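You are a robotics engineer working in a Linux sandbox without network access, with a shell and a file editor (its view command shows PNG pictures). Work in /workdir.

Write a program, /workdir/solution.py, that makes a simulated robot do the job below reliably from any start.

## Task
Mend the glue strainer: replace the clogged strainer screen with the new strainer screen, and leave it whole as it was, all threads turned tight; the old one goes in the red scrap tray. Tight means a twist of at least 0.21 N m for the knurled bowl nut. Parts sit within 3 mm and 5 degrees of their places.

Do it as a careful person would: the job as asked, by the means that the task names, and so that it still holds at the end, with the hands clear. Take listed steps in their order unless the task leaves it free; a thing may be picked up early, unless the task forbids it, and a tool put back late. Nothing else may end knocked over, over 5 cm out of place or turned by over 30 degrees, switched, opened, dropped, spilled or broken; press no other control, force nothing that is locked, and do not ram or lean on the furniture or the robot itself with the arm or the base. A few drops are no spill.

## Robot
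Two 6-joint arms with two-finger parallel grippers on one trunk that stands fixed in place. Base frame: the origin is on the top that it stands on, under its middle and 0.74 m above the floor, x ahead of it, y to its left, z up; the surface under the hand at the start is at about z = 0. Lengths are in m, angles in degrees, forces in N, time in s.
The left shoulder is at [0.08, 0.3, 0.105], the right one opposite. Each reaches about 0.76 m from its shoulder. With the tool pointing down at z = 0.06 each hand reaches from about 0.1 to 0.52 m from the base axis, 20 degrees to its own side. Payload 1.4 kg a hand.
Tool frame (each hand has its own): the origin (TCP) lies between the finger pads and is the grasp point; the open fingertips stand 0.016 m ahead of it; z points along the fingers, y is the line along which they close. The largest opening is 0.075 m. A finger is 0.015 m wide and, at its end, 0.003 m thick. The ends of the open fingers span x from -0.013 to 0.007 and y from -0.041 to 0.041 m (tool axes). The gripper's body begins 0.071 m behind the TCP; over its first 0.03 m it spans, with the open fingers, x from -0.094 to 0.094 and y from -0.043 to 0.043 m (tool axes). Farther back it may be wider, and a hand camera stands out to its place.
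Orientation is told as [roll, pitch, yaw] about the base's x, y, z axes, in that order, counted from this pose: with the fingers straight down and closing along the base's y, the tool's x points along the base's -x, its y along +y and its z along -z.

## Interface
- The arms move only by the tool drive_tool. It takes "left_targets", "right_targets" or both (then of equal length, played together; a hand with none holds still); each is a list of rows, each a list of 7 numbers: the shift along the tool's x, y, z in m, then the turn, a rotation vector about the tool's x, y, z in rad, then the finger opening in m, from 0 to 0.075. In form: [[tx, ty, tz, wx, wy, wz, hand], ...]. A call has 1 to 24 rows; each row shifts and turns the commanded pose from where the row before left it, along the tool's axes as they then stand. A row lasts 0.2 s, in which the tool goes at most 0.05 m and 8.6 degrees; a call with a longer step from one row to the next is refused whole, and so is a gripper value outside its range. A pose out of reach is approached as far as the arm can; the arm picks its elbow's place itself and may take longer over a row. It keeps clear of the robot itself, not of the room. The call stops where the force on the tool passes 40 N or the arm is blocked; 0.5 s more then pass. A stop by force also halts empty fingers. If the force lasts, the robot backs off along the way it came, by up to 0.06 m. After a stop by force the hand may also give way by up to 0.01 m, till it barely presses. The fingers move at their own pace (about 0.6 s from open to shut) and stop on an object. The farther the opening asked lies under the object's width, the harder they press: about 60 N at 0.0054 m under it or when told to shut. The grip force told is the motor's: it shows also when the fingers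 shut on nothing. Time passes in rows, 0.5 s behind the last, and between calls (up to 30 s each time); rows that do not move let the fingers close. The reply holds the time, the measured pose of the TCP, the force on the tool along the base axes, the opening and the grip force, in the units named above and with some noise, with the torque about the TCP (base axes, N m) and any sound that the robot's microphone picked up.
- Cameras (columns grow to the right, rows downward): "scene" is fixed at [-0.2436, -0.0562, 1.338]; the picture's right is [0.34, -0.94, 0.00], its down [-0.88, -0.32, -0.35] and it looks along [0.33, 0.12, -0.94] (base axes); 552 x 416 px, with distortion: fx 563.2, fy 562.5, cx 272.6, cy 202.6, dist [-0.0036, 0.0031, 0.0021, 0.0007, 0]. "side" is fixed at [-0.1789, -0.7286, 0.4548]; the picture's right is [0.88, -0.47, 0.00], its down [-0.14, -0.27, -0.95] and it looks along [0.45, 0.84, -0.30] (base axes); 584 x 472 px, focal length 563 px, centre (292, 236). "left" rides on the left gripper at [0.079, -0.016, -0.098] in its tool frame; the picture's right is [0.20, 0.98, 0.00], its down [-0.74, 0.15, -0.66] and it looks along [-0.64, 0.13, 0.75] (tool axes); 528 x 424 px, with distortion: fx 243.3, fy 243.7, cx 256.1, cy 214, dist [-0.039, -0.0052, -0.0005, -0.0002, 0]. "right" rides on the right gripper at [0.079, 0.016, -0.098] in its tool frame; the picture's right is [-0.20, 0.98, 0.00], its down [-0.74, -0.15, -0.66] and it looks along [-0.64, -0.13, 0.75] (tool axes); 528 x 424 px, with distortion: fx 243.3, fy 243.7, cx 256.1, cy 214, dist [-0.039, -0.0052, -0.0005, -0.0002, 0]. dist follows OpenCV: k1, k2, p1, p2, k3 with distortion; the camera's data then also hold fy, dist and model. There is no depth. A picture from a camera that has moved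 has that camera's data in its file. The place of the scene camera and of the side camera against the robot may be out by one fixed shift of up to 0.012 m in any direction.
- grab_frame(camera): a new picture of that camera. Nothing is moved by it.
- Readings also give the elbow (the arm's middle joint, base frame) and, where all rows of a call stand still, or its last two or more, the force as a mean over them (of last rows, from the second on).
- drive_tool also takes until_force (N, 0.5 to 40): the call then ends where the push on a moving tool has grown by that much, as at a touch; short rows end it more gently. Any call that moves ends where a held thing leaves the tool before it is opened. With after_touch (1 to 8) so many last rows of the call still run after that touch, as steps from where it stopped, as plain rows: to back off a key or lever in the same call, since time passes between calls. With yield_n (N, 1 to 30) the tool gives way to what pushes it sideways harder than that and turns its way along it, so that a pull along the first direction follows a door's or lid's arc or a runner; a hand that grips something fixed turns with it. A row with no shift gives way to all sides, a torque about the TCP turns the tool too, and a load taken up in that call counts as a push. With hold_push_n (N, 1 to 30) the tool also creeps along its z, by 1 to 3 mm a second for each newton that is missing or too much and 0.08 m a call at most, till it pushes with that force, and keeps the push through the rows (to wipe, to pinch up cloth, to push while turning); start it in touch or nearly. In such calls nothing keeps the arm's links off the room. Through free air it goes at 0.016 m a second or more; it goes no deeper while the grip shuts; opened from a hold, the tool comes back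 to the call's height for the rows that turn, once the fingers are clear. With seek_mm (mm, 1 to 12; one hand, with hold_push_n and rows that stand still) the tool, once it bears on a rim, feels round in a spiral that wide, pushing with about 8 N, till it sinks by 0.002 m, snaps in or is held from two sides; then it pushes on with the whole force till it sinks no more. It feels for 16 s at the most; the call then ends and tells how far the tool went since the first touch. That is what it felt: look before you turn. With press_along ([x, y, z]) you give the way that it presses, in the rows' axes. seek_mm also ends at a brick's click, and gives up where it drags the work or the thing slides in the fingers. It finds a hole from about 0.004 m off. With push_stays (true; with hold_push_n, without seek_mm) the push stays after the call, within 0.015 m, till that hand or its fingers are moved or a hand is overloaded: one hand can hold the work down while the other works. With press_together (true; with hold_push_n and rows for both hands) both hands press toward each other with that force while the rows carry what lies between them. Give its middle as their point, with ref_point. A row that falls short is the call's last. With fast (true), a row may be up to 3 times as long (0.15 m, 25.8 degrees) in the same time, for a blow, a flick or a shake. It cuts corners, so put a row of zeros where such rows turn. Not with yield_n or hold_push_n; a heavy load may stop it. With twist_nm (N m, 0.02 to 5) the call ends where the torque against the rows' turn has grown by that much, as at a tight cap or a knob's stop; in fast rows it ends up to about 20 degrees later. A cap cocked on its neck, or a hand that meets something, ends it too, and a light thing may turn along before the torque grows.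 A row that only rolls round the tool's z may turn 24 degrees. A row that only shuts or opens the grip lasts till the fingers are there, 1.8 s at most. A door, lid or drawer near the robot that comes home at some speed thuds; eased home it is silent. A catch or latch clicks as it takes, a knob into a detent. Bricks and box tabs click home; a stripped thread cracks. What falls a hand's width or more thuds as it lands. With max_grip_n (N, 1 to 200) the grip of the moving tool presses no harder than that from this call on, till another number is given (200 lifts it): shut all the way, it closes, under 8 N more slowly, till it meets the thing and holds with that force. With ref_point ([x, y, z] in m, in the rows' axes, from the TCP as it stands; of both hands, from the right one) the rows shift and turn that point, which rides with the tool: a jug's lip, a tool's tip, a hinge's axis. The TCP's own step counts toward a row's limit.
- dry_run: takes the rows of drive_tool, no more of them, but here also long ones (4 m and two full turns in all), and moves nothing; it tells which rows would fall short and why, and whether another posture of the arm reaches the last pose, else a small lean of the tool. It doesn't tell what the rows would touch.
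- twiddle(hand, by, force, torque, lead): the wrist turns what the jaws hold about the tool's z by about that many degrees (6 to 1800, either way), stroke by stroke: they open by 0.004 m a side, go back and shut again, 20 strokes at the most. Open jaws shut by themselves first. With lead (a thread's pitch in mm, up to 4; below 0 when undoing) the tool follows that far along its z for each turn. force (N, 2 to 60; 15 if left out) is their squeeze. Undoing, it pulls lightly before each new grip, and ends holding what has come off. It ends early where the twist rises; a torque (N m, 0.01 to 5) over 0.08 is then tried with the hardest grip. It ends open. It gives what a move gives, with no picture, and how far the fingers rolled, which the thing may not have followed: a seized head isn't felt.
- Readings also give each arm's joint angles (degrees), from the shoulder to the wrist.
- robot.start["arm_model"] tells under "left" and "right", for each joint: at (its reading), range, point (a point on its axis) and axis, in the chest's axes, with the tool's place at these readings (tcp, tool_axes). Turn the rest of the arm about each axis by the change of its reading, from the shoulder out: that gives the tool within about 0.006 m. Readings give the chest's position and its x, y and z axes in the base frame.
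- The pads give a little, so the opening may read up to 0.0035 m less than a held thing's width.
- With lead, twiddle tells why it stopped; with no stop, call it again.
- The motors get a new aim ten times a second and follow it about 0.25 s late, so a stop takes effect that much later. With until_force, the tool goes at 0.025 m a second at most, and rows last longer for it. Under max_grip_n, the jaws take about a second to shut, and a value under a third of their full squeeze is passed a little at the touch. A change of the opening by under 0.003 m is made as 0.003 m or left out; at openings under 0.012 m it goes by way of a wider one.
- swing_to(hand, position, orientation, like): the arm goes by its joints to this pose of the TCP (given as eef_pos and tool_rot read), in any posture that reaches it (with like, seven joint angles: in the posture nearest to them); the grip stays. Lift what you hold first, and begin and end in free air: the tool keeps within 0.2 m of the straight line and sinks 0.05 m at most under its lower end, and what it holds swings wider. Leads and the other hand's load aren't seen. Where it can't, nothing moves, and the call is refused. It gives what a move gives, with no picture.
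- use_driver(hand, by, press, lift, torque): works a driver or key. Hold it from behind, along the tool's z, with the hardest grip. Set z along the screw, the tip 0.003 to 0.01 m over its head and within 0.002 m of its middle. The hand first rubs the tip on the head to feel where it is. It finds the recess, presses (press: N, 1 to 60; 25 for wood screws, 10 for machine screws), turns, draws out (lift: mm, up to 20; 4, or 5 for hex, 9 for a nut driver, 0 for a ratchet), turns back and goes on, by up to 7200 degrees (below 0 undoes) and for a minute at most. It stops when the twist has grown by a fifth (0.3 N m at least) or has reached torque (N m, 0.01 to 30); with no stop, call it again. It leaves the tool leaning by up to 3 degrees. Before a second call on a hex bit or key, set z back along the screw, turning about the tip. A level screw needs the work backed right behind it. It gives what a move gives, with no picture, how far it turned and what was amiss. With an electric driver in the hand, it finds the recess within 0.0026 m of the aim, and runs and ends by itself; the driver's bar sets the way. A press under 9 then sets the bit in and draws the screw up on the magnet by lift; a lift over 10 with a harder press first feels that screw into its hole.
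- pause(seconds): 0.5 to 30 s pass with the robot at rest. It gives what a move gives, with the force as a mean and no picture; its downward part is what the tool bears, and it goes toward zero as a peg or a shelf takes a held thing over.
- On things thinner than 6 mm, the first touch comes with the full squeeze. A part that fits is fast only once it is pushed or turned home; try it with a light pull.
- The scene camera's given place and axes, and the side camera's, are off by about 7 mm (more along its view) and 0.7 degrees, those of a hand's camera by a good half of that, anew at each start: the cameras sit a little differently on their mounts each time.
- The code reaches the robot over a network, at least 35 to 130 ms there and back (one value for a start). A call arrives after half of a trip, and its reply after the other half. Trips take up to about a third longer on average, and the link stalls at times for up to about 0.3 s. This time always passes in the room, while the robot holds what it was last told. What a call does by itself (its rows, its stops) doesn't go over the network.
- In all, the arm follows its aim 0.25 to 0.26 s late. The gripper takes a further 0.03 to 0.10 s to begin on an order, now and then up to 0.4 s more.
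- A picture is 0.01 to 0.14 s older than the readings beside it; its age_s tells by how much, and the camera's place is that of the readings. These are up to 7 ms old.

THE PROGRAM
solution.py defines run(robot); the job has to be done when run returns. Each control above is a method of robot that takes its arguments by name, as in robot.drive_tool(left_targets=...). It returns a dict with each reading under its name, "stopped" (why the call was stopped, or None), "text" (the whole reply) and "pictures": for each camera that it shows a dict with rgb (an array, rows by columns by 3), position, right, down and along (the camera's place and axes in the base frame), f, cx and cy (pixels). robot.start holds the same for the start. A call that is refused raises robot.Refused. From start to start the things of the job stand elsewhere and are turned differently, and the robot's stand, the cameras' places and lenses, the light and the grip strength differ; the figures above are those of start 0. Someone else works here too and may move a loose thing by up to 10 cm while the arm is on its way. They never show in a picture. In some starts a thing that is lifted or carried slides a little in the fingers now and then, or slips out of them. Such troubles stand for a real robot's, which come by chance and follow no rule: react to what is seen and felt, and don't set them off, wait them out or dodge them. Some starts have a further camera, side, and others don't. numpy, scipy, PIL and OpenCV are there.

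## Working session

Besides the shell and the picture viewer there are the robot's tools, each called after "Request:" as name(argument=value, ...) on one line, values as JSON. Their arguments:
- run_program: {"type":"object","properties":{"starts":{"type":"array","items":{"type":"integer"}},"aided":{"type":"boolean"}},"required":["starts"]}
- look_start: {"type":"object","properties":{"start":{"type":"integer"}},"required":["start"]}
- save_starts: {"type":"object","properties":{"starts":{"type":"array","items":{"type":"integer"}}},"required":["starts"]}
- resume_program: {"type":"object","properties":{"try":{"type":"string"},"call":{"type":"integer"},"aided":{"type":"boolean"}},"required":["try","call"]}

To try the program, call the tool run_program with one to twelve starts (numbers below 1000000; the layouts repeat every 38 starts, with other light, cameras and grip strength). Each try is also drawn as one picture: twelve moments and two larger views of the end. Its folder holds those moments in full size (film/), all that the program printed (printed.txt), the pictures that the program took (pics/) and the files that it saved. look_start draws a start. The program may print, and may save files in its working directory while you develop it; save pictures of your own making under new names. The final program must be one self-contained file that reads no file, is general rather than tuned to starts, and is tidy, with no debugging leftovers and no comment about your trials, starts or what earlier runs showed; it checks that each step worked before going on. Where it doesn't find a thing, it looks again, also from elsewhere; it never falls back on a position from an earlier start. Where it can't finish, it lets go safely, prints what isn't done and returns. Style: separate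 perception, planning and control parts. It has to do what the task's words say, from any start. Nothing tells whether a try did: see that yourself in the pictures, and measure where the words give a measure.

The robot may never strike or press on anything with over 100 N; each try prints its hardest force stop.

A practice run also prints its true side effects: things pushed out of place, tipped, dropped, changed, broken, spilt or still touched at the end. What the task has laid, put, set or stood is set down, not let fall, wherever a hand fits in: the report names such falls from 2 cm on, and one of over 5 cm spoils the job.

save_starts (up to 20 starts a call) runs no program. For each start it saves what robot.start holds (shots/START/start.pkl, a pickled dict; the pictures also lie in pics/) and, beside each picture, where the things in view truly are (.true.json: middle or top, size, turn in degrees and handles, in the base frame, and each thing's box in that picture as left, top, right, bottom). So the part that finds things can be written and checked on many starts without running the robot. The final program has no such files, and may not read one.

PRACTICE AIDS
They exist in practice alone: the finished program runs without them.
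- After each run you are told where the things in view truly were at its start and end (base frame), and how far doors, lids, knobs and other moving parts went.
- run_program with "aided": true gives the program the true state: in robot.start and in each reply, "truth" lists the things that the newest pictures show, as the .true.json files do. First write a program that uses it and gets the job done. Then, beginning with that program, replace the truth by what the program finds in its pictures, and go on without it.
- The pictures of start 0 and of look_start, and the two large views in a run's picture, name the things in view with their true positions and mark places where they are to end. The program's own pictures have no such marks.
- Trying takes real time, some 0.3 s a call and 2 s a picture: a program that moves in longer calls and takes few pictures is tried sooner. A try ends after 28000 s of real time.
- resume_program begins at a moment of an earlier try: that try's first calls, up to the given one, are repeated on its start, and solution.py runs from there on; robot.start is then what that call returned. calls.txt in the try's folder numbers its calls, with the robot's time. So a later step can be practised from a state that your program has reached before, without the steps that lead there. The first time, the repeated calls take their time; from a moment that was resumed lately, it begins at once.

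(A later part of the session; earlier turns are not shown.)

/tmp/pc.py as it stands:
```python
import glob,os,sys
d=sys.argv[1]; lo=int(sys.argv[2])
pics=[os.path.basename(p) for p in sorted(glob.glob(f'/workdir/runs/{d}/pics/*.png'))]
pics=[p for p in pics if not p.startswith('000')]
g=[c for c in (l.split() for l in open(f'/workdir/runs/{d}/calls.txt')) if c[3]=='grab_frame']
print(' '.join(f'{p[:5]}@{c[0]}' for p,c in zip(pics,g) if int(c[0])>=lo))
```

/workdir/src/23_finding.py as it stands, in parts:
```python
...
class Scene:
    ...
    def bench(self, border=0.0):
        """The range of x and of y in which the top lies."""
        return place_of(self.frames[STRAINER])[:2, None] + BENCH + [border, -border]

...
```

View /workdir/view/m.png

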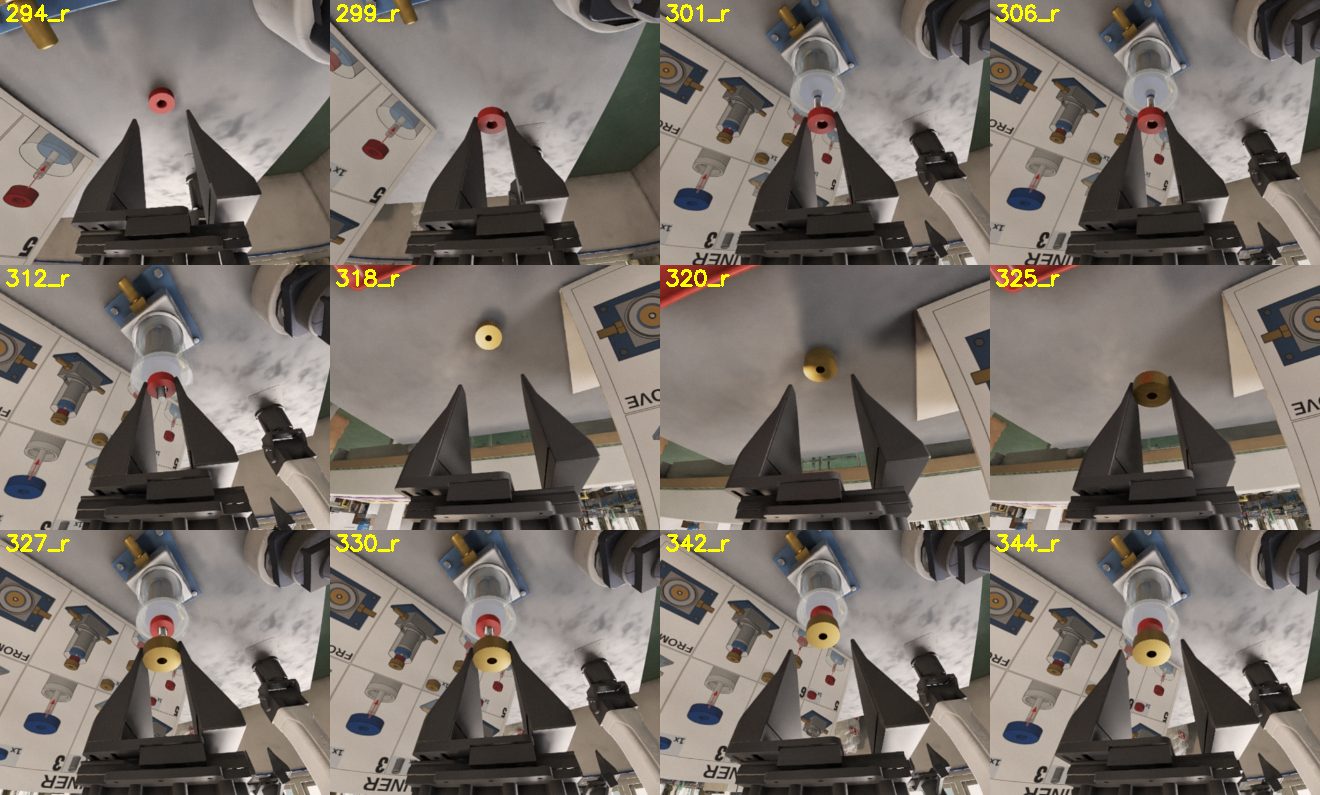

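View /workdir/runs/042_start173/film.png

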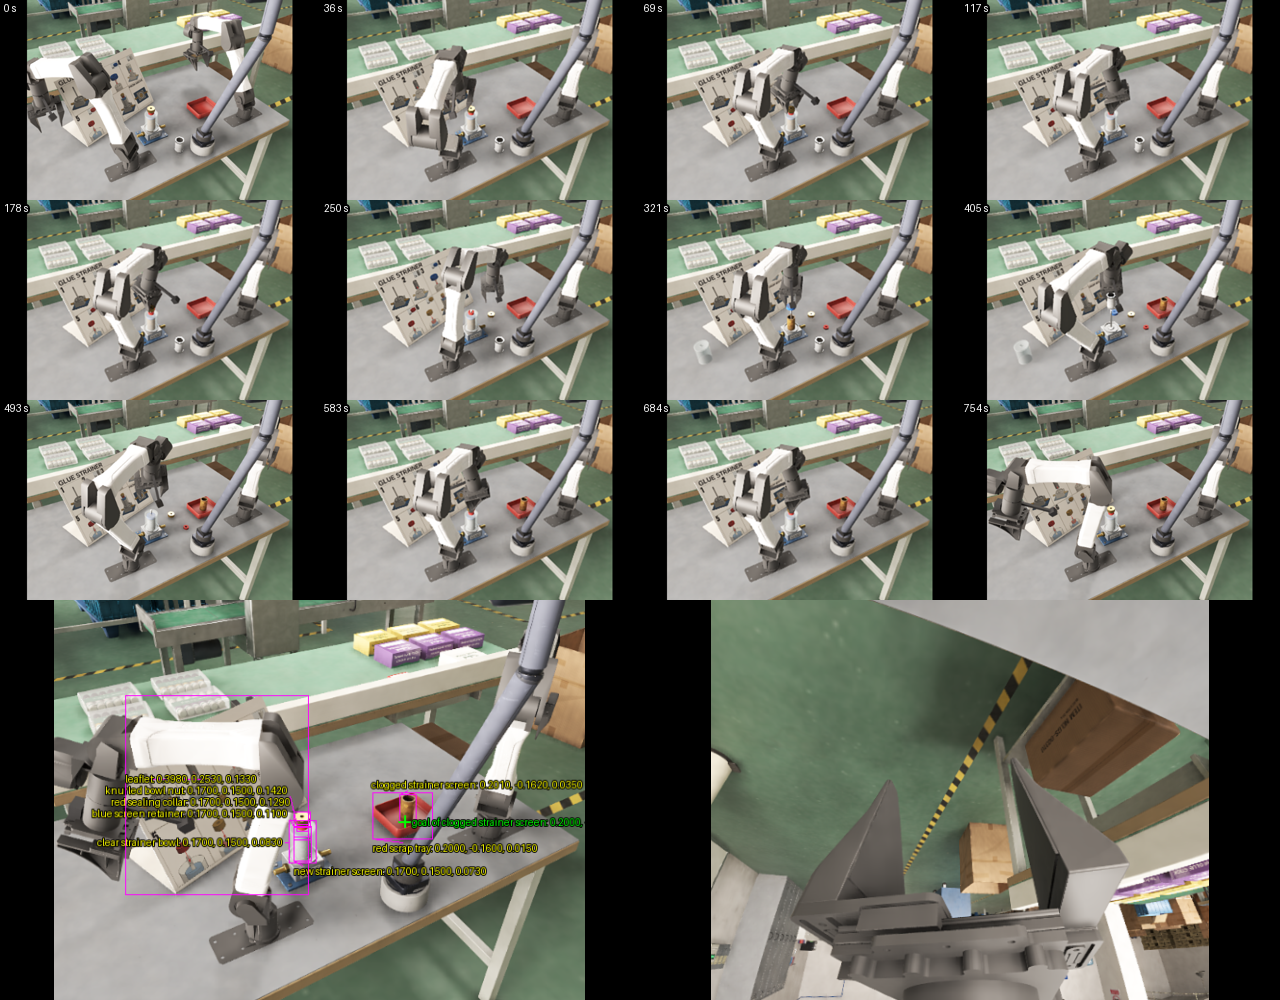

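Request:
run_program(starts=[177,178,179,180,181,182,183,184,185,186,187,188])

```text
start 177: the program ran to its end; ended at 718 s after 394 calls; force stops 0; side effects: none; picture: runs/043_start177/film.png
truly, at the start (base frame, m): new strainer screen middle [0.235, 0.096, 0.031], turned 87.0 degrees; blue screen retainer middle [0.17, 0.15, 0.11], turned -90.0 degrees; clear strainer bowl middle [0.17, 0.15, 0.083], turned -90.0 degrees; red sealing collar middle [0.17, 0.15, 0.128], turned -90.0 degrees; knurled bowl nut middle [0.17, 0.15, 0.142], turned -90.0 degrees; clogged strainer screen middle [0.17, 0.15, 0.073], turned -90.0 degrees; red scrap tray inside top [0.191, -0.04, 0.004], turned -104.0 degrees; leaflet middle [0.425, 0.089, 0.133], turned -78.0 degrees; red scrap tray middle [0.191, -0.04, 0.015], turned -104.0 degrees
truly, at the end (base frame, m): new strainer screen middle [0.17, 0.15, 0.073], turned 72.0 degrees; blue screen retainer middle [0.17, 0.15, 0.11], turned -79.0 degrees; clear strainer bowl middle [0.171, 0.15, 0.083], turned -87.0 degrees; red sealing collar middle [0.169, 0.15, 0.129], turned -87.0 degrees; knurled bowl nut middle [0.17, 0.15, 0.142], turned -4.0 degrees; clogged strainer screen middle [0.191, -0.039, 0.035], turned -105.0 degrees; red scrap tray inside top [0.191, -0.04, 0.004], turned -104.0 degrees
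Done: the strainer has its new screen and is tight; the old screen is in the tray.

start 178: the program ran to its end; ended at 704 s after 373 calls; force stops 0; side effects: none; picture: runs/043_start178/film.png
truly, at the start (base frame, m): new strainer screen middle [0.151, 0.132, 0.031], turned -47.0 degrees; blue screen retainer middle [0.17, 0.05, 0.11], turned -90.0 degrees; clear strainer bowl middle [0.17, 0.05, 0.083], turned -90.0 degrees; red sealing collar middle [0.17, 0.05, 0.128], turned -90.0 degrees; knurled bowl nut middle [0.17, 0.05, 0.142], turned -90.0 degrees; clogged strainer screen middle [0.17, 0.05, 0.073], turned -90.0 degrees; red scrap tray inside top [0.197, -0.127, 0.004], turned 57.0 degrees; leaflet middle [0.462, -0.08, 0.133], turned -78.0 degrees; red scrap tray middle [0.197, -0.127, 0.015], turned 57.0 degrees; ink cartridge middle [0.77, -0.1, 0.098], turned -90.0 degrees; ink cartridge middle [0.77, -0.05, 0.098], turned -90.0 degrees
truly, at the end (base frame, m): new strainer screen middle [0.17, 0.05, 0.073], turned -93.0 degrees; blue screen retainer middle [0.17, 0.05, 0.11], turned -90.0 degrees; clear strainer bowl middle [0.17, 0.05, 0.083], turned -91.0 degrees; red sealing collar middle [0.17, 0.051, 0.129], turned -90.0 degrees; knurled bowl nut middle [0.17, 0.05, 0.142], turned -41.0 degrees; clogged strainer screen middle [0.197, -0.131, 0.035], turned -87.0 degrees; red scrap tray inside top [0.197, -0.127, 0.004], turned 57.0 degrees; red scrap tray middle [0.197, -0.127, 0.015], turned 57.0 degrees
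Done: the strainer has its new screen and is tight; the old screen is in the tray.

start 179: the program ran to its end; ended at 724 s after 372 calls; force stops 0; side effects: none; picture: runs/043_start179/film.png
truly, at the start (base frame, m): new strainer screen middle [0.004, -0.119, 0.031], turned -18.0 degrees; blue screen retainer middle [0.17, -0.05, 0.11], turned -90.0 degrees; clear strainer bowl middle [0.17, -0.05, 0.083], turned -90.0 degrees; red sealing collar middle [0.17, -0.05, 0.128], turned -90.0 degrees; knurled bowl nut middle [0.17, -0.05, 0.142], turned -90.0 degrees; clogged strainer screen middle [0.17, -0.05, 0.073], turned -90.0 degrees; red scrap tray inside top [0.2, -0.36, 0.004], turned -90.0 degrees; red scrap tray middle [0.2, -0.36, 0.015], turned -90.0 degrees; leaflet middle [0.454, 0.013, 0.133], turned -82.0 degrees; ink cartridge middle [0.77, -0.2, 0.098], turned -90.0 degrees; ink cartridge middle [0.77, -0.15, 0.098], turned -90.0 degrees
truly, at the end (base frame, m): new strainer screen middle [0.17, -0.05, 0.073], turned -128.0 degrees; blue screen retainer middle [0.17, -0.05, 0.11], turned -88.0 degrees; clear strainer bowl middle [0.17, -0.05, 0.083], turned -84.0 degrees; knurled bowl nut middle [0.17, -0.05, 0.142], turned -63.0 degrees; red scrap tray inside top [0.2, -0.36, 0.004], turned -90.0 degrees; red scrap tray middle [0.2, -0.36, 0.015], turned -90.0 degrees
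Setback: the new screen has been moved.
Done: the strainer has its new screen and is tight; the old screen is in the tray.

start 180: the program ran to its end; ended at 709 s after 372 calls; force stops 0; side effects: none; picture: runs/043_start180/film.png
truly, at the start (base frame, m): new strainer screen middle [0.188, 0.149, 0.031], turned 156.0 degrees; blue screen retainer middle [0.17, 0.05, 0.11], turned -90.0 degrees; clear strainer bowl middle [0.17, 0.05, 0.083], turned -90.0 degrees; red sealing collar middle [0.17, 0.05, 0.128], turned -90.0 degrees; knurled bowl nut middle [0.17, 0.05, 0.142], turned -90.0 degrees; clogged strainer screen middle [0.17, 0.05, 0.073], turned -90.0 degrees; red scrap tray inside top [0.178, -0.116, 0.004], turned -44.0 degrees; leaflet middle [0.478, -0.045, 0.133], turned -85.0 degrees; red scrap tray middle [0.178, -0.116, 0.015], turned -44.0 degrees; ink cartridge middle [0.77, -0.1, 0.098], turned -90.0 degrees; ink cartridge middle [0.77, -0.05, 0.098], turned -90.0 degrees
truly, at the end (base frame, m): new strainer screen middle [0.17, 0.05, 0.073], turned -161.0 degrees; blue screen retainer middle [0.17, 0.05, 0.11], turned -89.0 degrees; clear strainer bowl middle [0.17, 0.05, 0.083], turned -97.0 degrees; red sealing collar middle [0.17, 0.05, 0.129], turned -91.0 degrees; knurled bowl nut middle [0.17, 0.05, 0.142], turned -3.0 degrees; clogged strainer screen middle [0.178, -0.117, 0.035], turned -127.0 degrees; red scrap tray inside top [0.178, -0.116, 0.004], turned -44.0 degrees; red scrap tray middle [0.178, -0.116, 0.015], turned -44.0 degrees
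Done: the strainer has its new screen and is tight; the old screen is in the tray.

start 181: the program ran to its end; ended at 738 s after 384 calls; force stops 0; side effects: none; picture: runs/043_start181/film.png
truly, at the start (base frame, m): new strainer screen middle [0.06, -0.129, 0.031], turned 119.0 degrees; blue screen retainer middle [0.17, 0.05, 0.11], turned -90.0 degrees; clear strainer bowl middle [0.17, 0.05, 0.083], turned -90.0 degrees; red sealing collar middle [0.17, 0.05, 0.128], turned -90.0 degrees; knurled bowl nut middle [0.17, 0.05, 0.142], turned -90.0 degrees; clogged strainer screen middle [0.17, 0.05, 0.073], turned -90.0 degrees; red scrap tray inside top [0.197, -0.123, 0.004], turned 54.0 degrees; leaflet middle [0.456, 0.104, 0.133], turned -90.0 degrees; red scrap tray middle [0.197, -0.123, 0.015], turned 54.0 degrees; ink cartridge middle [0.77, -0.1, 0.098], turned -90.0 degrees; ink cartridge middle [0.77, -0.05, 0.098], turned -90.0 degrees
truly, at the end (base frame, m): new strainer screen middle [0.17, 0.05, 0.073], turned 141.0 degrees; blue screen retainer middle [0.171, 0.05, 0.11], turned -88.0 degrees; clear strainer bowl middle [0.17, 0.049, 0.083], turned -118.0 degrees; red sealing collar middle [0.17, 0.05, 0.129], turned -92.0 degrees; knurled bowl nut middle [0.17, 0.05, 0.142], turned -7.0 degrees; clogged strainer screen middle [0.199, -0.128, 0.035], turned -88.0 degrees; red scrap tray inside top [0.197, -0.123, 0.004], turned 54.0 degrees; red scrap tray middle [0.197, -0.123, 0.015], turned 54.0 degrees
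Setback: the new screen has been moved.
Setback: the retainer has been moved.
Done: the strainer has its new screen and is tight; the old screen is in the tray.

start 182: the program crashed; ended at 17 s after 5 calls; force stops 0; side effects: none; picture: runs/043_start182/film.png
truly, at the start (base frame, m): new strainer screen middle [0.168, 0.033, 0.031], turned 148.0 degrees; blue screen retainer middle [0.17, 0.15, 0.11], turned -90.0 degrees; clear strainer bowl middle [0.17, 0.15, 0.083], turned -90.0 degrees; red sealing collar middle [0.17, 0.15, 0.128], turned -90.0 degrees; knurled bowl nut middle [0.17, 0.15, 0.142], turned -90.0 degrees; clogged strainer screen middle [0.17, 0.15, 0.073], turned -90.0 degrees; red scrap tray inside top [0.2, -0.16, 0.004], turned -90.0 degrees; leaflet middle [0.453, 0.099, 0.133], turned -77.0 degrees; red scrap tray middle [0.2, -0.16, 0.015], turned -90.0 degrees
truly, at the end (base frame, m): new strainer screen middle [0.168, 0.033, 0.031], turned 148.0 degrees; blue screen retainer middle [0.17, 0.15, 0.11], turned -90.0 degrees; clear strainer bowl middle [0.17, 0.15, 0.083], turned -90.0 degrees; red sealing collar middle [0.17, 0.15, 0.128], turned -90.0 degrees; knurled bowl nut middle [0.17, 0.15, 0.142], turned -90.0 degrees; clogged strainer screen middle [0.17, 0.15, 0.073], turned -90.0 degrees; red scrap tray inside top [0.2, -0.16, 0.004], turned -90.0 degrees; red scrap tray middle [0.2, -0.16, 0.015], turned -90.0 degrees
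on.py", line 1273, in search
    best = max((self.sightings_anywhere(view, thing)[0] for view in views), key=Sighting.merit)
  File "solution.py", line 1273, in <genexpr>
    best = max((self.sightings_anywhere(view, thing)[0] for view in views), key=Sighting.merit)
                ~~~~~~~~~~~~~~~~~~~~~~~^^^^^^^^^^^^^
  File "solution.py", line 1260, in sightings_anywhere
    return self.sightings(view, thing, frames_for, 5)
           ~~~~~~~~~~~~~~^^^^^^^^^^^^^^^^^^^^^^^^^^^^
  File "solution.py", line 1250, in sightings
    return sorted((sight(view, guess, frames_for(guess), hiders, count) for guess in self.guesses(thing)),
                  key=Sighting.merit, reverse=True)
  File "solution.py", line 1250, in <genexpr>
    return sorted((sight(view, guess, frames_for(guess), hiders, count) for guess in self.guesses(thing)),
                                      ~~~~~~~~~~^^^^^^^
  File "solution.py", line 1255, in frames_for
    frames = grid(*self.search_area(guess))
                   ~~~~~~~~~~~~~~~~^^^^^^^
  File "solution.py", line 1231, in search_area
    return *self.bench(), *steps
            ~~~~~~~~~~^^
  File "solution.py", line 1207, in bench
    return place_of(self.frames[STRAINER])[:2, None] + BENCH + [border, -border]
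                    ~~~~~~~~~~~^^^^^^^^^^
KeyError: Thing(name='strainer', body=[Solid(frame=array([[1.    , 0.    , 0.    , 0.    ],
       [0.    , 1.    , 0.    , 0.    ],
       [0.    , 0.    , 1.    , 0.0045],
       [0.    , 0.    , 0.    , 1.    ]]), half=(0.045, 0.06, 0.0045), round=False, pad=0.0), Solid(frame=array([[1.   , 0.   , 0.   , 0.   ],
       [0.   , 1.   , 0.   , 0.   ],
       [0.   , 0.   , 1.   , 0.021],
       [0.   , 0.   , 0.   , 1.   ]]), half=(0.034, 0.036, 0.021), round=False, pad=0.0), Solid(frame=array([[1.   , 0.   , 0.   , 0.   ],
       [0.   , 1.   , 0.   , 0.   ],
       [0.   , 0.   , 1.   , 0.024],
       [0.   , 0.   , 0.   , 1.   ]]), half=(0.01, 0.073, 0.010000000000000002), round=False, pad=0.0), Solid(frame=array([[1.    , 0.    , 0.    , 0.    ],
       [0.    , 1.    , 0.    , 0.    ],
       [0.    , 0.    , 1.    , 0.0455],
       [0.    , 0.    , 0.    , 1.    ]]), half=(0.0315, 0.0315, 0.0034999999999999996), round=True, pad=0.0), Solid(frame=array([[1.    , 0.    , 0.    , 0.    ],
       [0.    , 1.    , 0.    , 0.    ],
       [0.    , 0.    , 1.    , 0.0927],
       [0.    , 0.    , 0.    , 1.    ]]), half=(0.004, 0.004, 0.050699999999999995), round=True, pad=0.0)])

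start 183: the program ran to its end; ended at 751 s after 388 calls; force stops 0; side effects: none; picture: runs/043_start183/film.png
truly, at the start (base frame, m): new strainer screen middle [0.031, -0.112, 0.031], turned 20.0 degrees; blue screen retainer middle [0.17, 0.15, 0.11], turned -90.0 degrees; clear strainer bowl middle [0.17, 0.15, 0.083], turned -90.0 degrees; red sealing collar middle [0.17, 0.15, 0.128], turned -90.0 degrees; knurled bowl nut middle [0.17, 0.15, 0.142], turned -90.0 degrees; clogged strainer screen middle [0.17, 0.15, 0.073], turned -90.0 degrees; red scrap tray inside top [0.171, -0.075, 0.004], turned -86.0 degrees; leaflet middle [0.368, 0.17, 0.133], turned -95.0 degrees; red scrap tray middle [0.171, -0.075, 0.015], turned -86.0 degrees
truly, at the end (base frame, m): new strainer screen middle [0.17, 0.15, 0.073], turned 120.0 degrees; blue screen retainer middle [0.169, 0.15, 0.11], turned -91.0 degrees; clear strainer bowl middle [0.17, 0.149, 0.083], turned -127.0 degrees; red sealing collar middle [0.17, 0.15, 0.129], turned -91.0 degrees; knurled bowl nut middle [0.17, 0.15, 0.142], turned -24.0 degrees; clogged strainer screen middle [0.169, -0.075, 0.035], turned -70.0 degrees; red scrap tray inside top [0.171, -0.075, 0.004], turned -86.0 degrees; leaflet middle [0.368, 0.17, 0.133], turned -95.0 degrees
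Done: the strainer has its new screen and is tight; the old screen is in the tray.

start 184: the program ran to its end; ended at 807 s after 434 calls; force stops 0; side effects: none; picture: runs/043_start184/film.png
truly, at the start (base frame, m): new strainer screen middle [0.218, 0.177, 0.031], turned -31.0 degrees; blue screen retainer middle [0.17, 0.1, 0.11], turned -90.0 degrees; clear strainer bowl middle [0.17, 0.1, 0.083], turned -90.0 degrees; red sealing collar middle [0.17, 0.1, 0.128], turned -90.0 degrees; knurled bowl nut middle [0.17, 0.1, 0.142], turned -90.0 degrees; clogged strainer screen middle [0.17, 0.1, 0.073], turned -90.0 degrees; red scrap tray inside top [0.2, -0.21, 0.004], turned -90.0 degrees; red scrap tray middle [0.2, -0.21, 0.015], turned -90.0 degrees; leaflet middle [0.446, -0.003, 0.133], turned -103.0 degrees; ink cartridge middle [0.77, -0.05, 0.098], turned -90.0 degrees
truly, at the end (base frame, m): new strainer screen middle [0.17, 0.1, 0.073], turned -116.0 degrees; blue screen retainer middle [0.171, 0.1, 0.11], turned -89.0 degrees; clear strainer bowl middle [0.17, 0.1, 0.083], turned -88.0 degrees; red sealing collar middle [0.17, 0.1, 0.129], turned -69.0 degrees; knurled bowl nut middle [0.17, 0.1, 0.142], turned 8.0 degrees; clogged strainer screen middle [0.198, -0.214, 0.035], turned -114.0 degrees; red scrap tray inside top [0.2, -0.21, 0.004], turned -90.0 degrees; red scrap tray middle [0.2, -0.21, 0.015], turned -90.0 degrees
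Done: the strainer has its new screen and is tight; the old screen is in the tray.

start 185: the program ran to its end; ended at 730 s after 398 calls; force stops 0; side effects: none; picture: runs/043_start185/film.png
truly, at the start (base frame, m): new strainer screen middle [0.18, 0.018, 0.031], turned -72.0 degrees; blue screen retainer middle [0.17, 0.15, 0.11], turned -90.0 degrees; clear strainer bowl middle [0.17, 0.15, 0.083], turned -90.0 degrees; red sealing collar middle [0.17, 0.15, 0.128], turned -90.0 degrees; knurled bowl nut middle [0.17, 0.15, 0.142], turned -90.0 degrees; clogged strainer screen middle [0.17, 0.15, 0.073], turned -90.0 degrees; red scrap tray inside top [0.2, -0.16, 0.004], turned -90.0 degrees; leaflet middle [0.42, 0.179, 0.133], turned -96.0 degrees; red scrap tray middle [0.2, -0.16, 0.015], turned -90.0 degrees
truly, at the end (base frame, m): new strainer screen middle [0.17, 0.149, 0.073], turned -25.0 degrees; blue screen retainer middle [0.17, 0.15, 0.11], turned -85.0 degrees; clear strainer bowl middle [0.17, 0.149, 0.083], turned -115.0 degrees; red sealing collar middle [0.17, 0.151, 0.129], turned -86.0 degrees; knurled bowl nut middle [0.17, 0.15, 0.142], turned 44.0 degrees; clogged strainer screen middle [0.199, -0.162, 0.035], turned -110.0 degrees; red scrap tray inside top [0.2, -0.16, 0.004], turned -90.0 degrees; red scrap tray middle [0.2, -0.16, 0.015], turned -90.0 degrees; leaflet middle [0.42, 0.179, 0.133], turned -96.0 degrees
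Setback: there is no place to look from.
Setback: there is no place to look from.
Setback: there is no place to look from.
Setback: there is no place to look from.
Setback: there is no place to look from.
Setback: there is no place to look from.
Setback: there is no place to look from.
Setback: there is no place to look from.
Setback: there is no place to look from.
Setback: there is no place to look from.
Setback: there is no place to look from.
Stopped: there is no place to look from. Not done: the clogged screen is not in the scrap tray

start 186: the program ran to its end; ended at 697 s after 367 calls; force stops 0; side effects: none; picture: runs/043_start186/film.png
truly, at the start (base frame, m): new strainer screen middle [0.189, 0.047, 0.031], turned -144.0 degrees; blue screen retainer middle [0.17, -0.05, 0.11], turned -90.0 degrees; clear strainer bowl middle [0.17, -0.05, 0.083], turned -90.0 degrees; red sealing collar middle [0.17, -0.05, 0.128], turned -90.0 degrees; knurled bowl nut middle [0.17, -0.05, 0.142], turned -90.0 degrees; clogged strainer screen middle [0.17, -0.05, 0.073], turned -90.0 degrees; red scrap tray inside top [0.2, -0.36, 0.004], turned -90.0 degrees; red scrap tray middle [0.2, -0.36, 0.015], turned -90.0 degrees; leaflet middle [0.463, -0.12, 0.133], turned -82.0 degrees
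truly, at the end (base frame, m): new strainer screen middle [0.17, -0.05, 0.073], turned -122.0 degrees; blue screen retainer middle [0.171, -0.05, 0.11], turned -89.0 degrees; clear strainer bowl middle [0.17, -0.05, 0.083], turned -87.0 degrees; red sealing collar middle [0.17, -0.05, 0.128], turned -88.0 degrees; knurled bowl nut middle [0.17, -0.05, 0.142], turned -5.0 degrees; clogged strainer screen middle [0.199, -0.361, 0.035], turned 140.0 degrees; red scrap tray inside top [0.2, -0.36, 0.004], turned -90.0 degrees; red scrap tray middle [0.2, -0.36, 0.015], turned -90.0 degrees
Done: the strainer has its new screen and is tight; the old screen is in the tray.

start 187: the program ran to its end; ended at 742 s after 397 calls; force stops 0; side effects: none; picture: runs/043_start187/film.png
truly, at the start (base frame, m): new strainer screen middle [0.209, 0.092, 0.031], turned 23.0 degrees; blue screen retainer middle [0.12, 0.1, 0.11], turned -90.0 degrees; clear strainer bowl middle [0.12, 0.1, 0.083], turned -90.0 degrees; red sealing collar middle [0.12, 0.1, 0.128], turned -90.0 degrees; knurled bowl nut middle [0.12, 0.1, 0.142], turned -90.0 degrees; clogged strainer screen middle [0.12, 0.1, 0.073], turned -90.0 degrees; red scrap tray inside top [0.135, -0.094, 0.004], turned 178.0 degrees; leaflet middle [0.408, 0.05, 0.133], turned -84.0 degrees; red scrap tray middle [0.135, -0.094, 0.015], turned 178.0 degrees; ink cartridge middle [0.72, -0.05, 0.098], turned -90.0 degrees; ink cartridge middle [0.72, 0.0, 0.098], turned -90.0 degrees
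truly, at the end (base frame, m): new strainer screen middle [0.12, 0.1, 0.073], turned 0.0 degrees; blue screen retainer middle [0.12, 0.1, 0.11], turned -92.0 degrees; clear strainer bowl middle [0.12, 0.099, 0.083], turned -77.0 degrees; red sealing collar middle [0.12, 0.1, 0.129], turned -92.0 degrees; knurled bowl nut middle [0.12, 0.1, 0.142], turned 24.0 degrees; clogged strainer screen middle [0.136, -0.099, 0.035], turned -126.0 degrees; red scrap tray inside top [0.135, -0.094, 0.004], turned 178.0 degrees; red scrap tray middle [0.135, -0.094, 0.015], turned 178.0 degrees
Done: the strainer has its new screen and is tight; the old screen is in the tray.

start 188: the program ran to its end; ended at 718 s after 398 calls; force stops 0; side effects: none; picture: runs/043_start188/film.png
truly, at the start (base frame, m): new strainer screen middle [0.222, 0.069, 0.031], turned -132.0 degrees; blue screen retainer middle [0.17, 0.15, 0.11], turned -90.0 degrees; clear strainer bowl middle [0.17, 0.15, 0.083], turned -90.0 degrees; red sealing collar middle [0.17, 0.15, 0.128], turned -90.0 degrees; knurled bowl nut middle [0.17, 0.15, 0.142], turned -90.0 degrees; clogged strainer screen middle [0.17, 0.15, 0.073], turned -90.0 degrees; red scrap tray inside top [0.2, -0.16, 0.004], turned -90.0 degrees; leaflet middle [0.395, 0.159, 0.133], turned -98.0 degrees; red scrap tray middle [0.2, -0.16, 0.015], turned -90.0 degrees
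truly, at the end (base frame, m): new strainer screen middle [0.17, 0.15, 0.073], turned -132.0 degrees; blue screen retainer middle [0.17, 0.15, 0.11], turned -90.0 degrees; clear strainer bowl middle [0.171, 0.15, 0.083], turned -130.0 degrees; red sealing collar middle [0.17, 0.15, 0.128], turned -87.0 degrees; knurled bowl nut middle [0.17, 0.15, 0.142], turned -29.0 degrees; clogged strainer screen middle [0.195, -0.16, 0.035], turned -109.0 degrees; red scrap tray inside top [0.2, -0.16, 0.004], turned -90.0 degrees; red scrap tray middle [0.2, -0.16, 0.015], turned -90.0 degrees; leaflet middle [0.395, 0.159, 0.133], turned -98.0 degrees
Done: the strainer has its new screen and is tight; the old screen is in the tray.
```

```bash
cd /workdir; python /tmp/pc.py 042_start173 100 | cut -c1-1500
```

```text
135_l@106 137_l@108 143_l@113 144_s@114 147_l@117 149_l@119 153_l@123 156_l@125 161_l@130 162_s@131 165_l@134 167_l@136 172_l@140 174_l@142 179_l@147 180_s@148 183_l@151 185_l@153 192_l@159 194_l@161 199_l@166 200_s@167 203_l@170 205_l@172 213_l@179 215_l@181 216_s@182 219_l@185 221_l@187 225_l@191 228_l@193 233_l@198 234_s@199 237_l@202 239_l@204 244_l@209 247_l@211 250_l@214 252_l@216 257_l@221 260_s@224 263_l@227 265_l@229 270_l@234 272_l@236 275_l@239 281_l@244 284_s@247 287_l@250 289_l@252 294_l@257 296_l@259 300_l@262 302_l@264 307_l@269 310_s@272 313_l@275 315_l@277 320_l@282 322_l@284 325_l@287 331_l@292 334_s@295 337_l@298 339_l@300 344_l@305 346_l@307 350_l@311 362_l@322 364_l@324 446_s@401
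```

```bash
cd /workdir
ls runs/043_start182/pics; ls runs/043_start185/pics | tail -8; tail -8 runs/043_start185/calls.txt; python - <<'EOF'
import glob,cv2,numpy as np
P=sorted(glob.glob('/workdir/runs/043_start182/pics/*.png'))
P=[p for p in P if p.endswith(('scene.png','side.png'))]
P+=[sorted(glob.glob('/workdir/runs/043_start185/pics/*scene.png'))[-1],sorted(glob.glob('/workdir/runs/043_start179/pics/*scene.png'))[-1]]
ims=[]
for p in P:
    im=cv2.resize(cv2.imread(p),(552,416)); cv2.putText(im,p[23:],(5,20),0,0.6,(0,255,255),2); ims.append(im)
while len(ims)%2: ims.append(0*ims[0])
cv2.imwrite('/workdir/view/m.png',np.vstack([np.hstack(ims[i:i+2]) for i in range(0,len(ims),2)]))
EOF
```

```text
000_left.json
000_left.png
000_right.json
000_right.png
000_scene.json
000_scene.png
000_side.json
000_side.png
004_scene.json
004_scene.png
005_side.json
005_side.png
431_right.json
431_right.png
433_right.json
433_right.png
435_right.json
435_right.png
436_right.json
436_right.png
391 720.1 s grab_frame
392 721.3 s drive_tool
393 721.4 s grab_frame
394 721.5 s grab_frame
395 728.0 s drive_tool
396 728.8 s drive_tool
397 729.6 s drive_tool
398 730.3 s drive_tool
```

View /workdir/view/m.png

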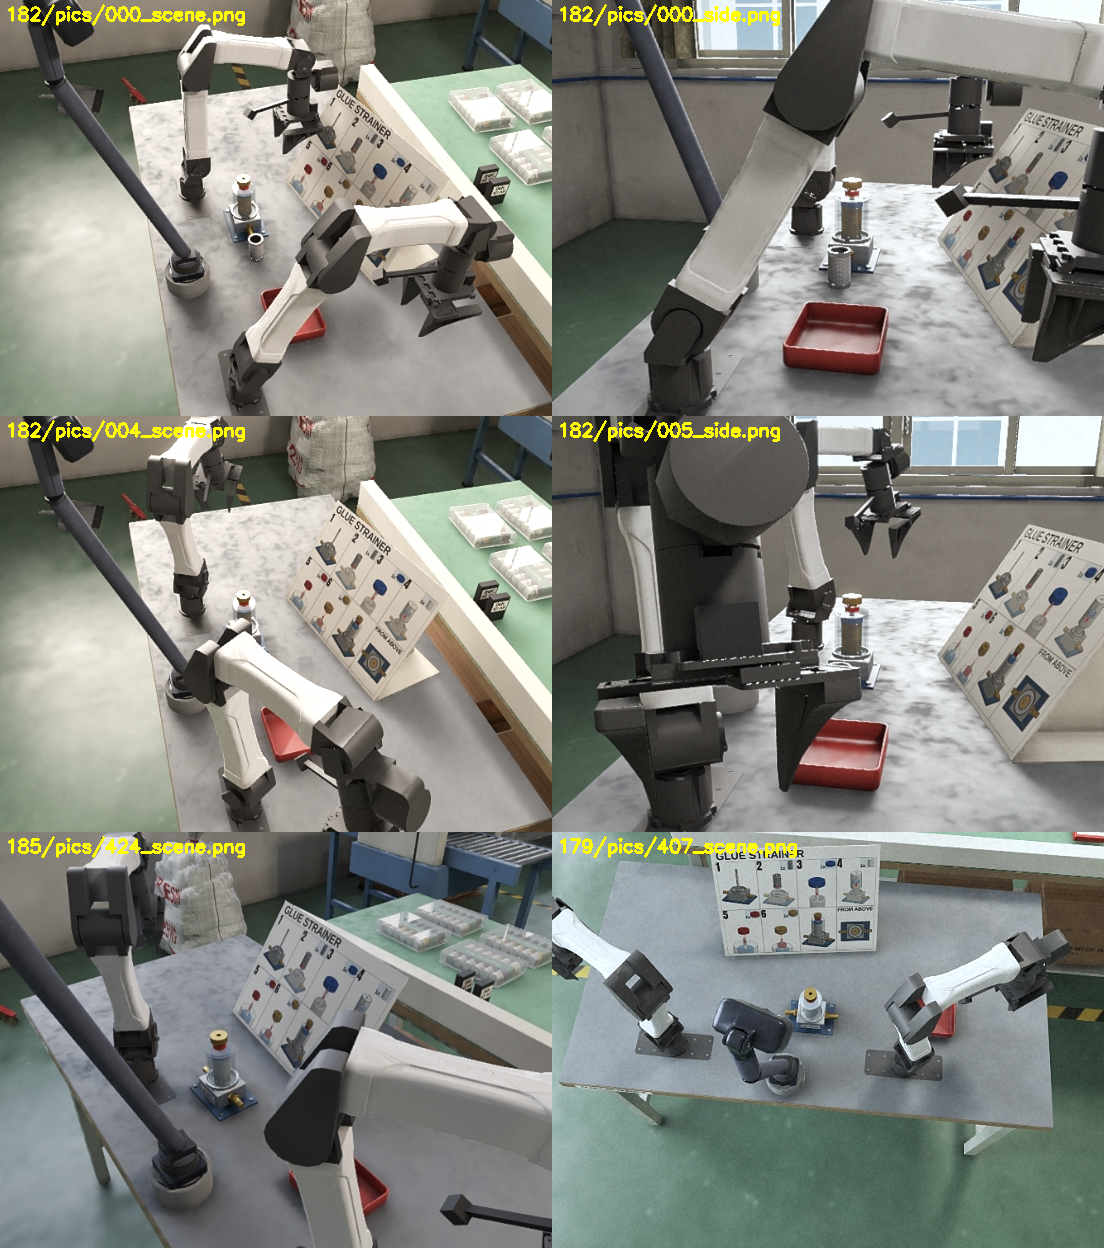

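Request:
save_starts(starts=[182,185])

```text
shots/182: start.pkl, pics/000_scene.true.json, pics/000_right.true.json, pics/000_left.true.json, pics/000_side.true.json
shots/185: start.pkl, pics/000_scene.true.json, pics/000_right.true.json, pics/000_left.true.json, pics/000_side.true.json
```

```bash
cd /workdir && ls shots | wc -l; ls shots | sort -n | tr '\n' ' '; cat tools/cen.py; cat tools/common.py; ls tools
```

```text
39
0 1 2 3 4 5 6 7 9 10 11 12 13 14 15 16 17 18 19 20 21 22 23 24 25 26 27 28 29 30 31 32 33 34 35 36 37 182 185 import sys; sys.path.insert(0,'/workdir/tools')
from common import *
import types
m=types.ModuleType('sol'); sys.modules['sol']=m; g=m.__dict__
for f in sorted(glob.glob('/workdir/src/*.py')): exec(compile(open(f).read(),f,'exec'),g)
g['LOG']=lambda *a,**k: None
globals().update({k:v for k,v in g.items() if not k.startswith('__')})
np.set_printoptions(precision=1,suppress=True,linewidth=200)
def build(e):
    v=View(e['pic']); v.frame=e['frame']; v.open=np.unpackbits(e['open'])[:v.open.size].reshape(v.open.shape); v.height_doubt=e['doubt']; v.robot=[Solid(*s) for s in e['robot']]
    sc=Scene(); parts={p.name:p for p in sc.stack+[sc.new_screen]}; things={t.name:t for t in (STRAINER,TRAY,LEAFLET,sc.new_screen)}
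    sc.stack=[parts[n] for n in e['stack']]; sc.frames={things[n]:f for n,f in e['frames'].items()}; part=parts[e['name']]; sc.frames.pop(part,None); sc.doubt(part)
    return v,sc,part
import pickle, json, os, glob, numpy as np, cv2
def load(s): return pickle.load(open(f'/workdir/shots/{s}/start.pkl','rb'))
def truth(s):
    T={}
    for f in glob.glob(f'/workdir/shots/{s}/pics/*.true.json'):
        for t in json.load(open(f))['things']: T.setdefault(t['name'],t)
    return T
STARTS=sorted(int(x) for x in os.listdir('/workdir/shots') if os.path.exists(f'/workdir/shots/{x}/start.pkl'))
def save(name,rgb): cv2.imwrite('/workdir/view/'+name,np.ascontiguousarray(rgb[:,:,::-1]))
def mont(ims,cols,w=None,h=None):
    if w: ims=[cv2.resize(i,(w,h),interpolation=cv2.INTER_AREA if w<i.shape[1] else cv2.INTER_CUBIC) for i in ims]
    ims=list(ims)
    while len(ims)%cols: ims.append(np.zeros_like(ims[0]))
    return np.vstack([np.hstack(ims[i:i+cols]) for i in range(0,len(ims),cols)])
def lab(im,s,sc=0.6):
    im=np.ascontiguousarray(im).copy(); cv2.putText(im,str(s),(5,18),0,sc,(255,255,0),2); return im
def rundir(r): return (glob.glob(f"/workdir/runs/{r}")+sorted(glob.glob(f"/workdir/runs/{r}_*")))[0]
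def runlog(r): return pickle.load(open(rundir(r)+"/log.pkl","rb"))
def pics(L): return [(e[1],e[2],e[3]['pictures'][e[2]],e[3]) for e in L if e[0]=='pic']
def calls(r):
    L=[]
    with open(rundir(r)+'/calls.pkl','rb') as f:
        try:
            while True: L.append(pickle.load(f))
        except EOFError: pass
    return L
def src(*names):
    g={}
    for n in names: 
        f=(glob.glob(f'/workdir/src/{n}*')+glob.glob(f'/workdir/{n}'))[0]; exec(compile(open(f).read(),f,'exec'),g)
    return g
ba.pkl
baseba.py
bowls.py
brief.py
cam0.py
cen.py
common.py
devhook.py
devlog.py
ed.py
explib.py
fake.py
finger.pkl
fingerfit.py
kin0.py
kinfit.py
redo.py
replay.py
stub_model.py
unused.py
vis.py
x_census.py
x_drop.py
x_flip.py
x_guard.py
x_resume.py
```

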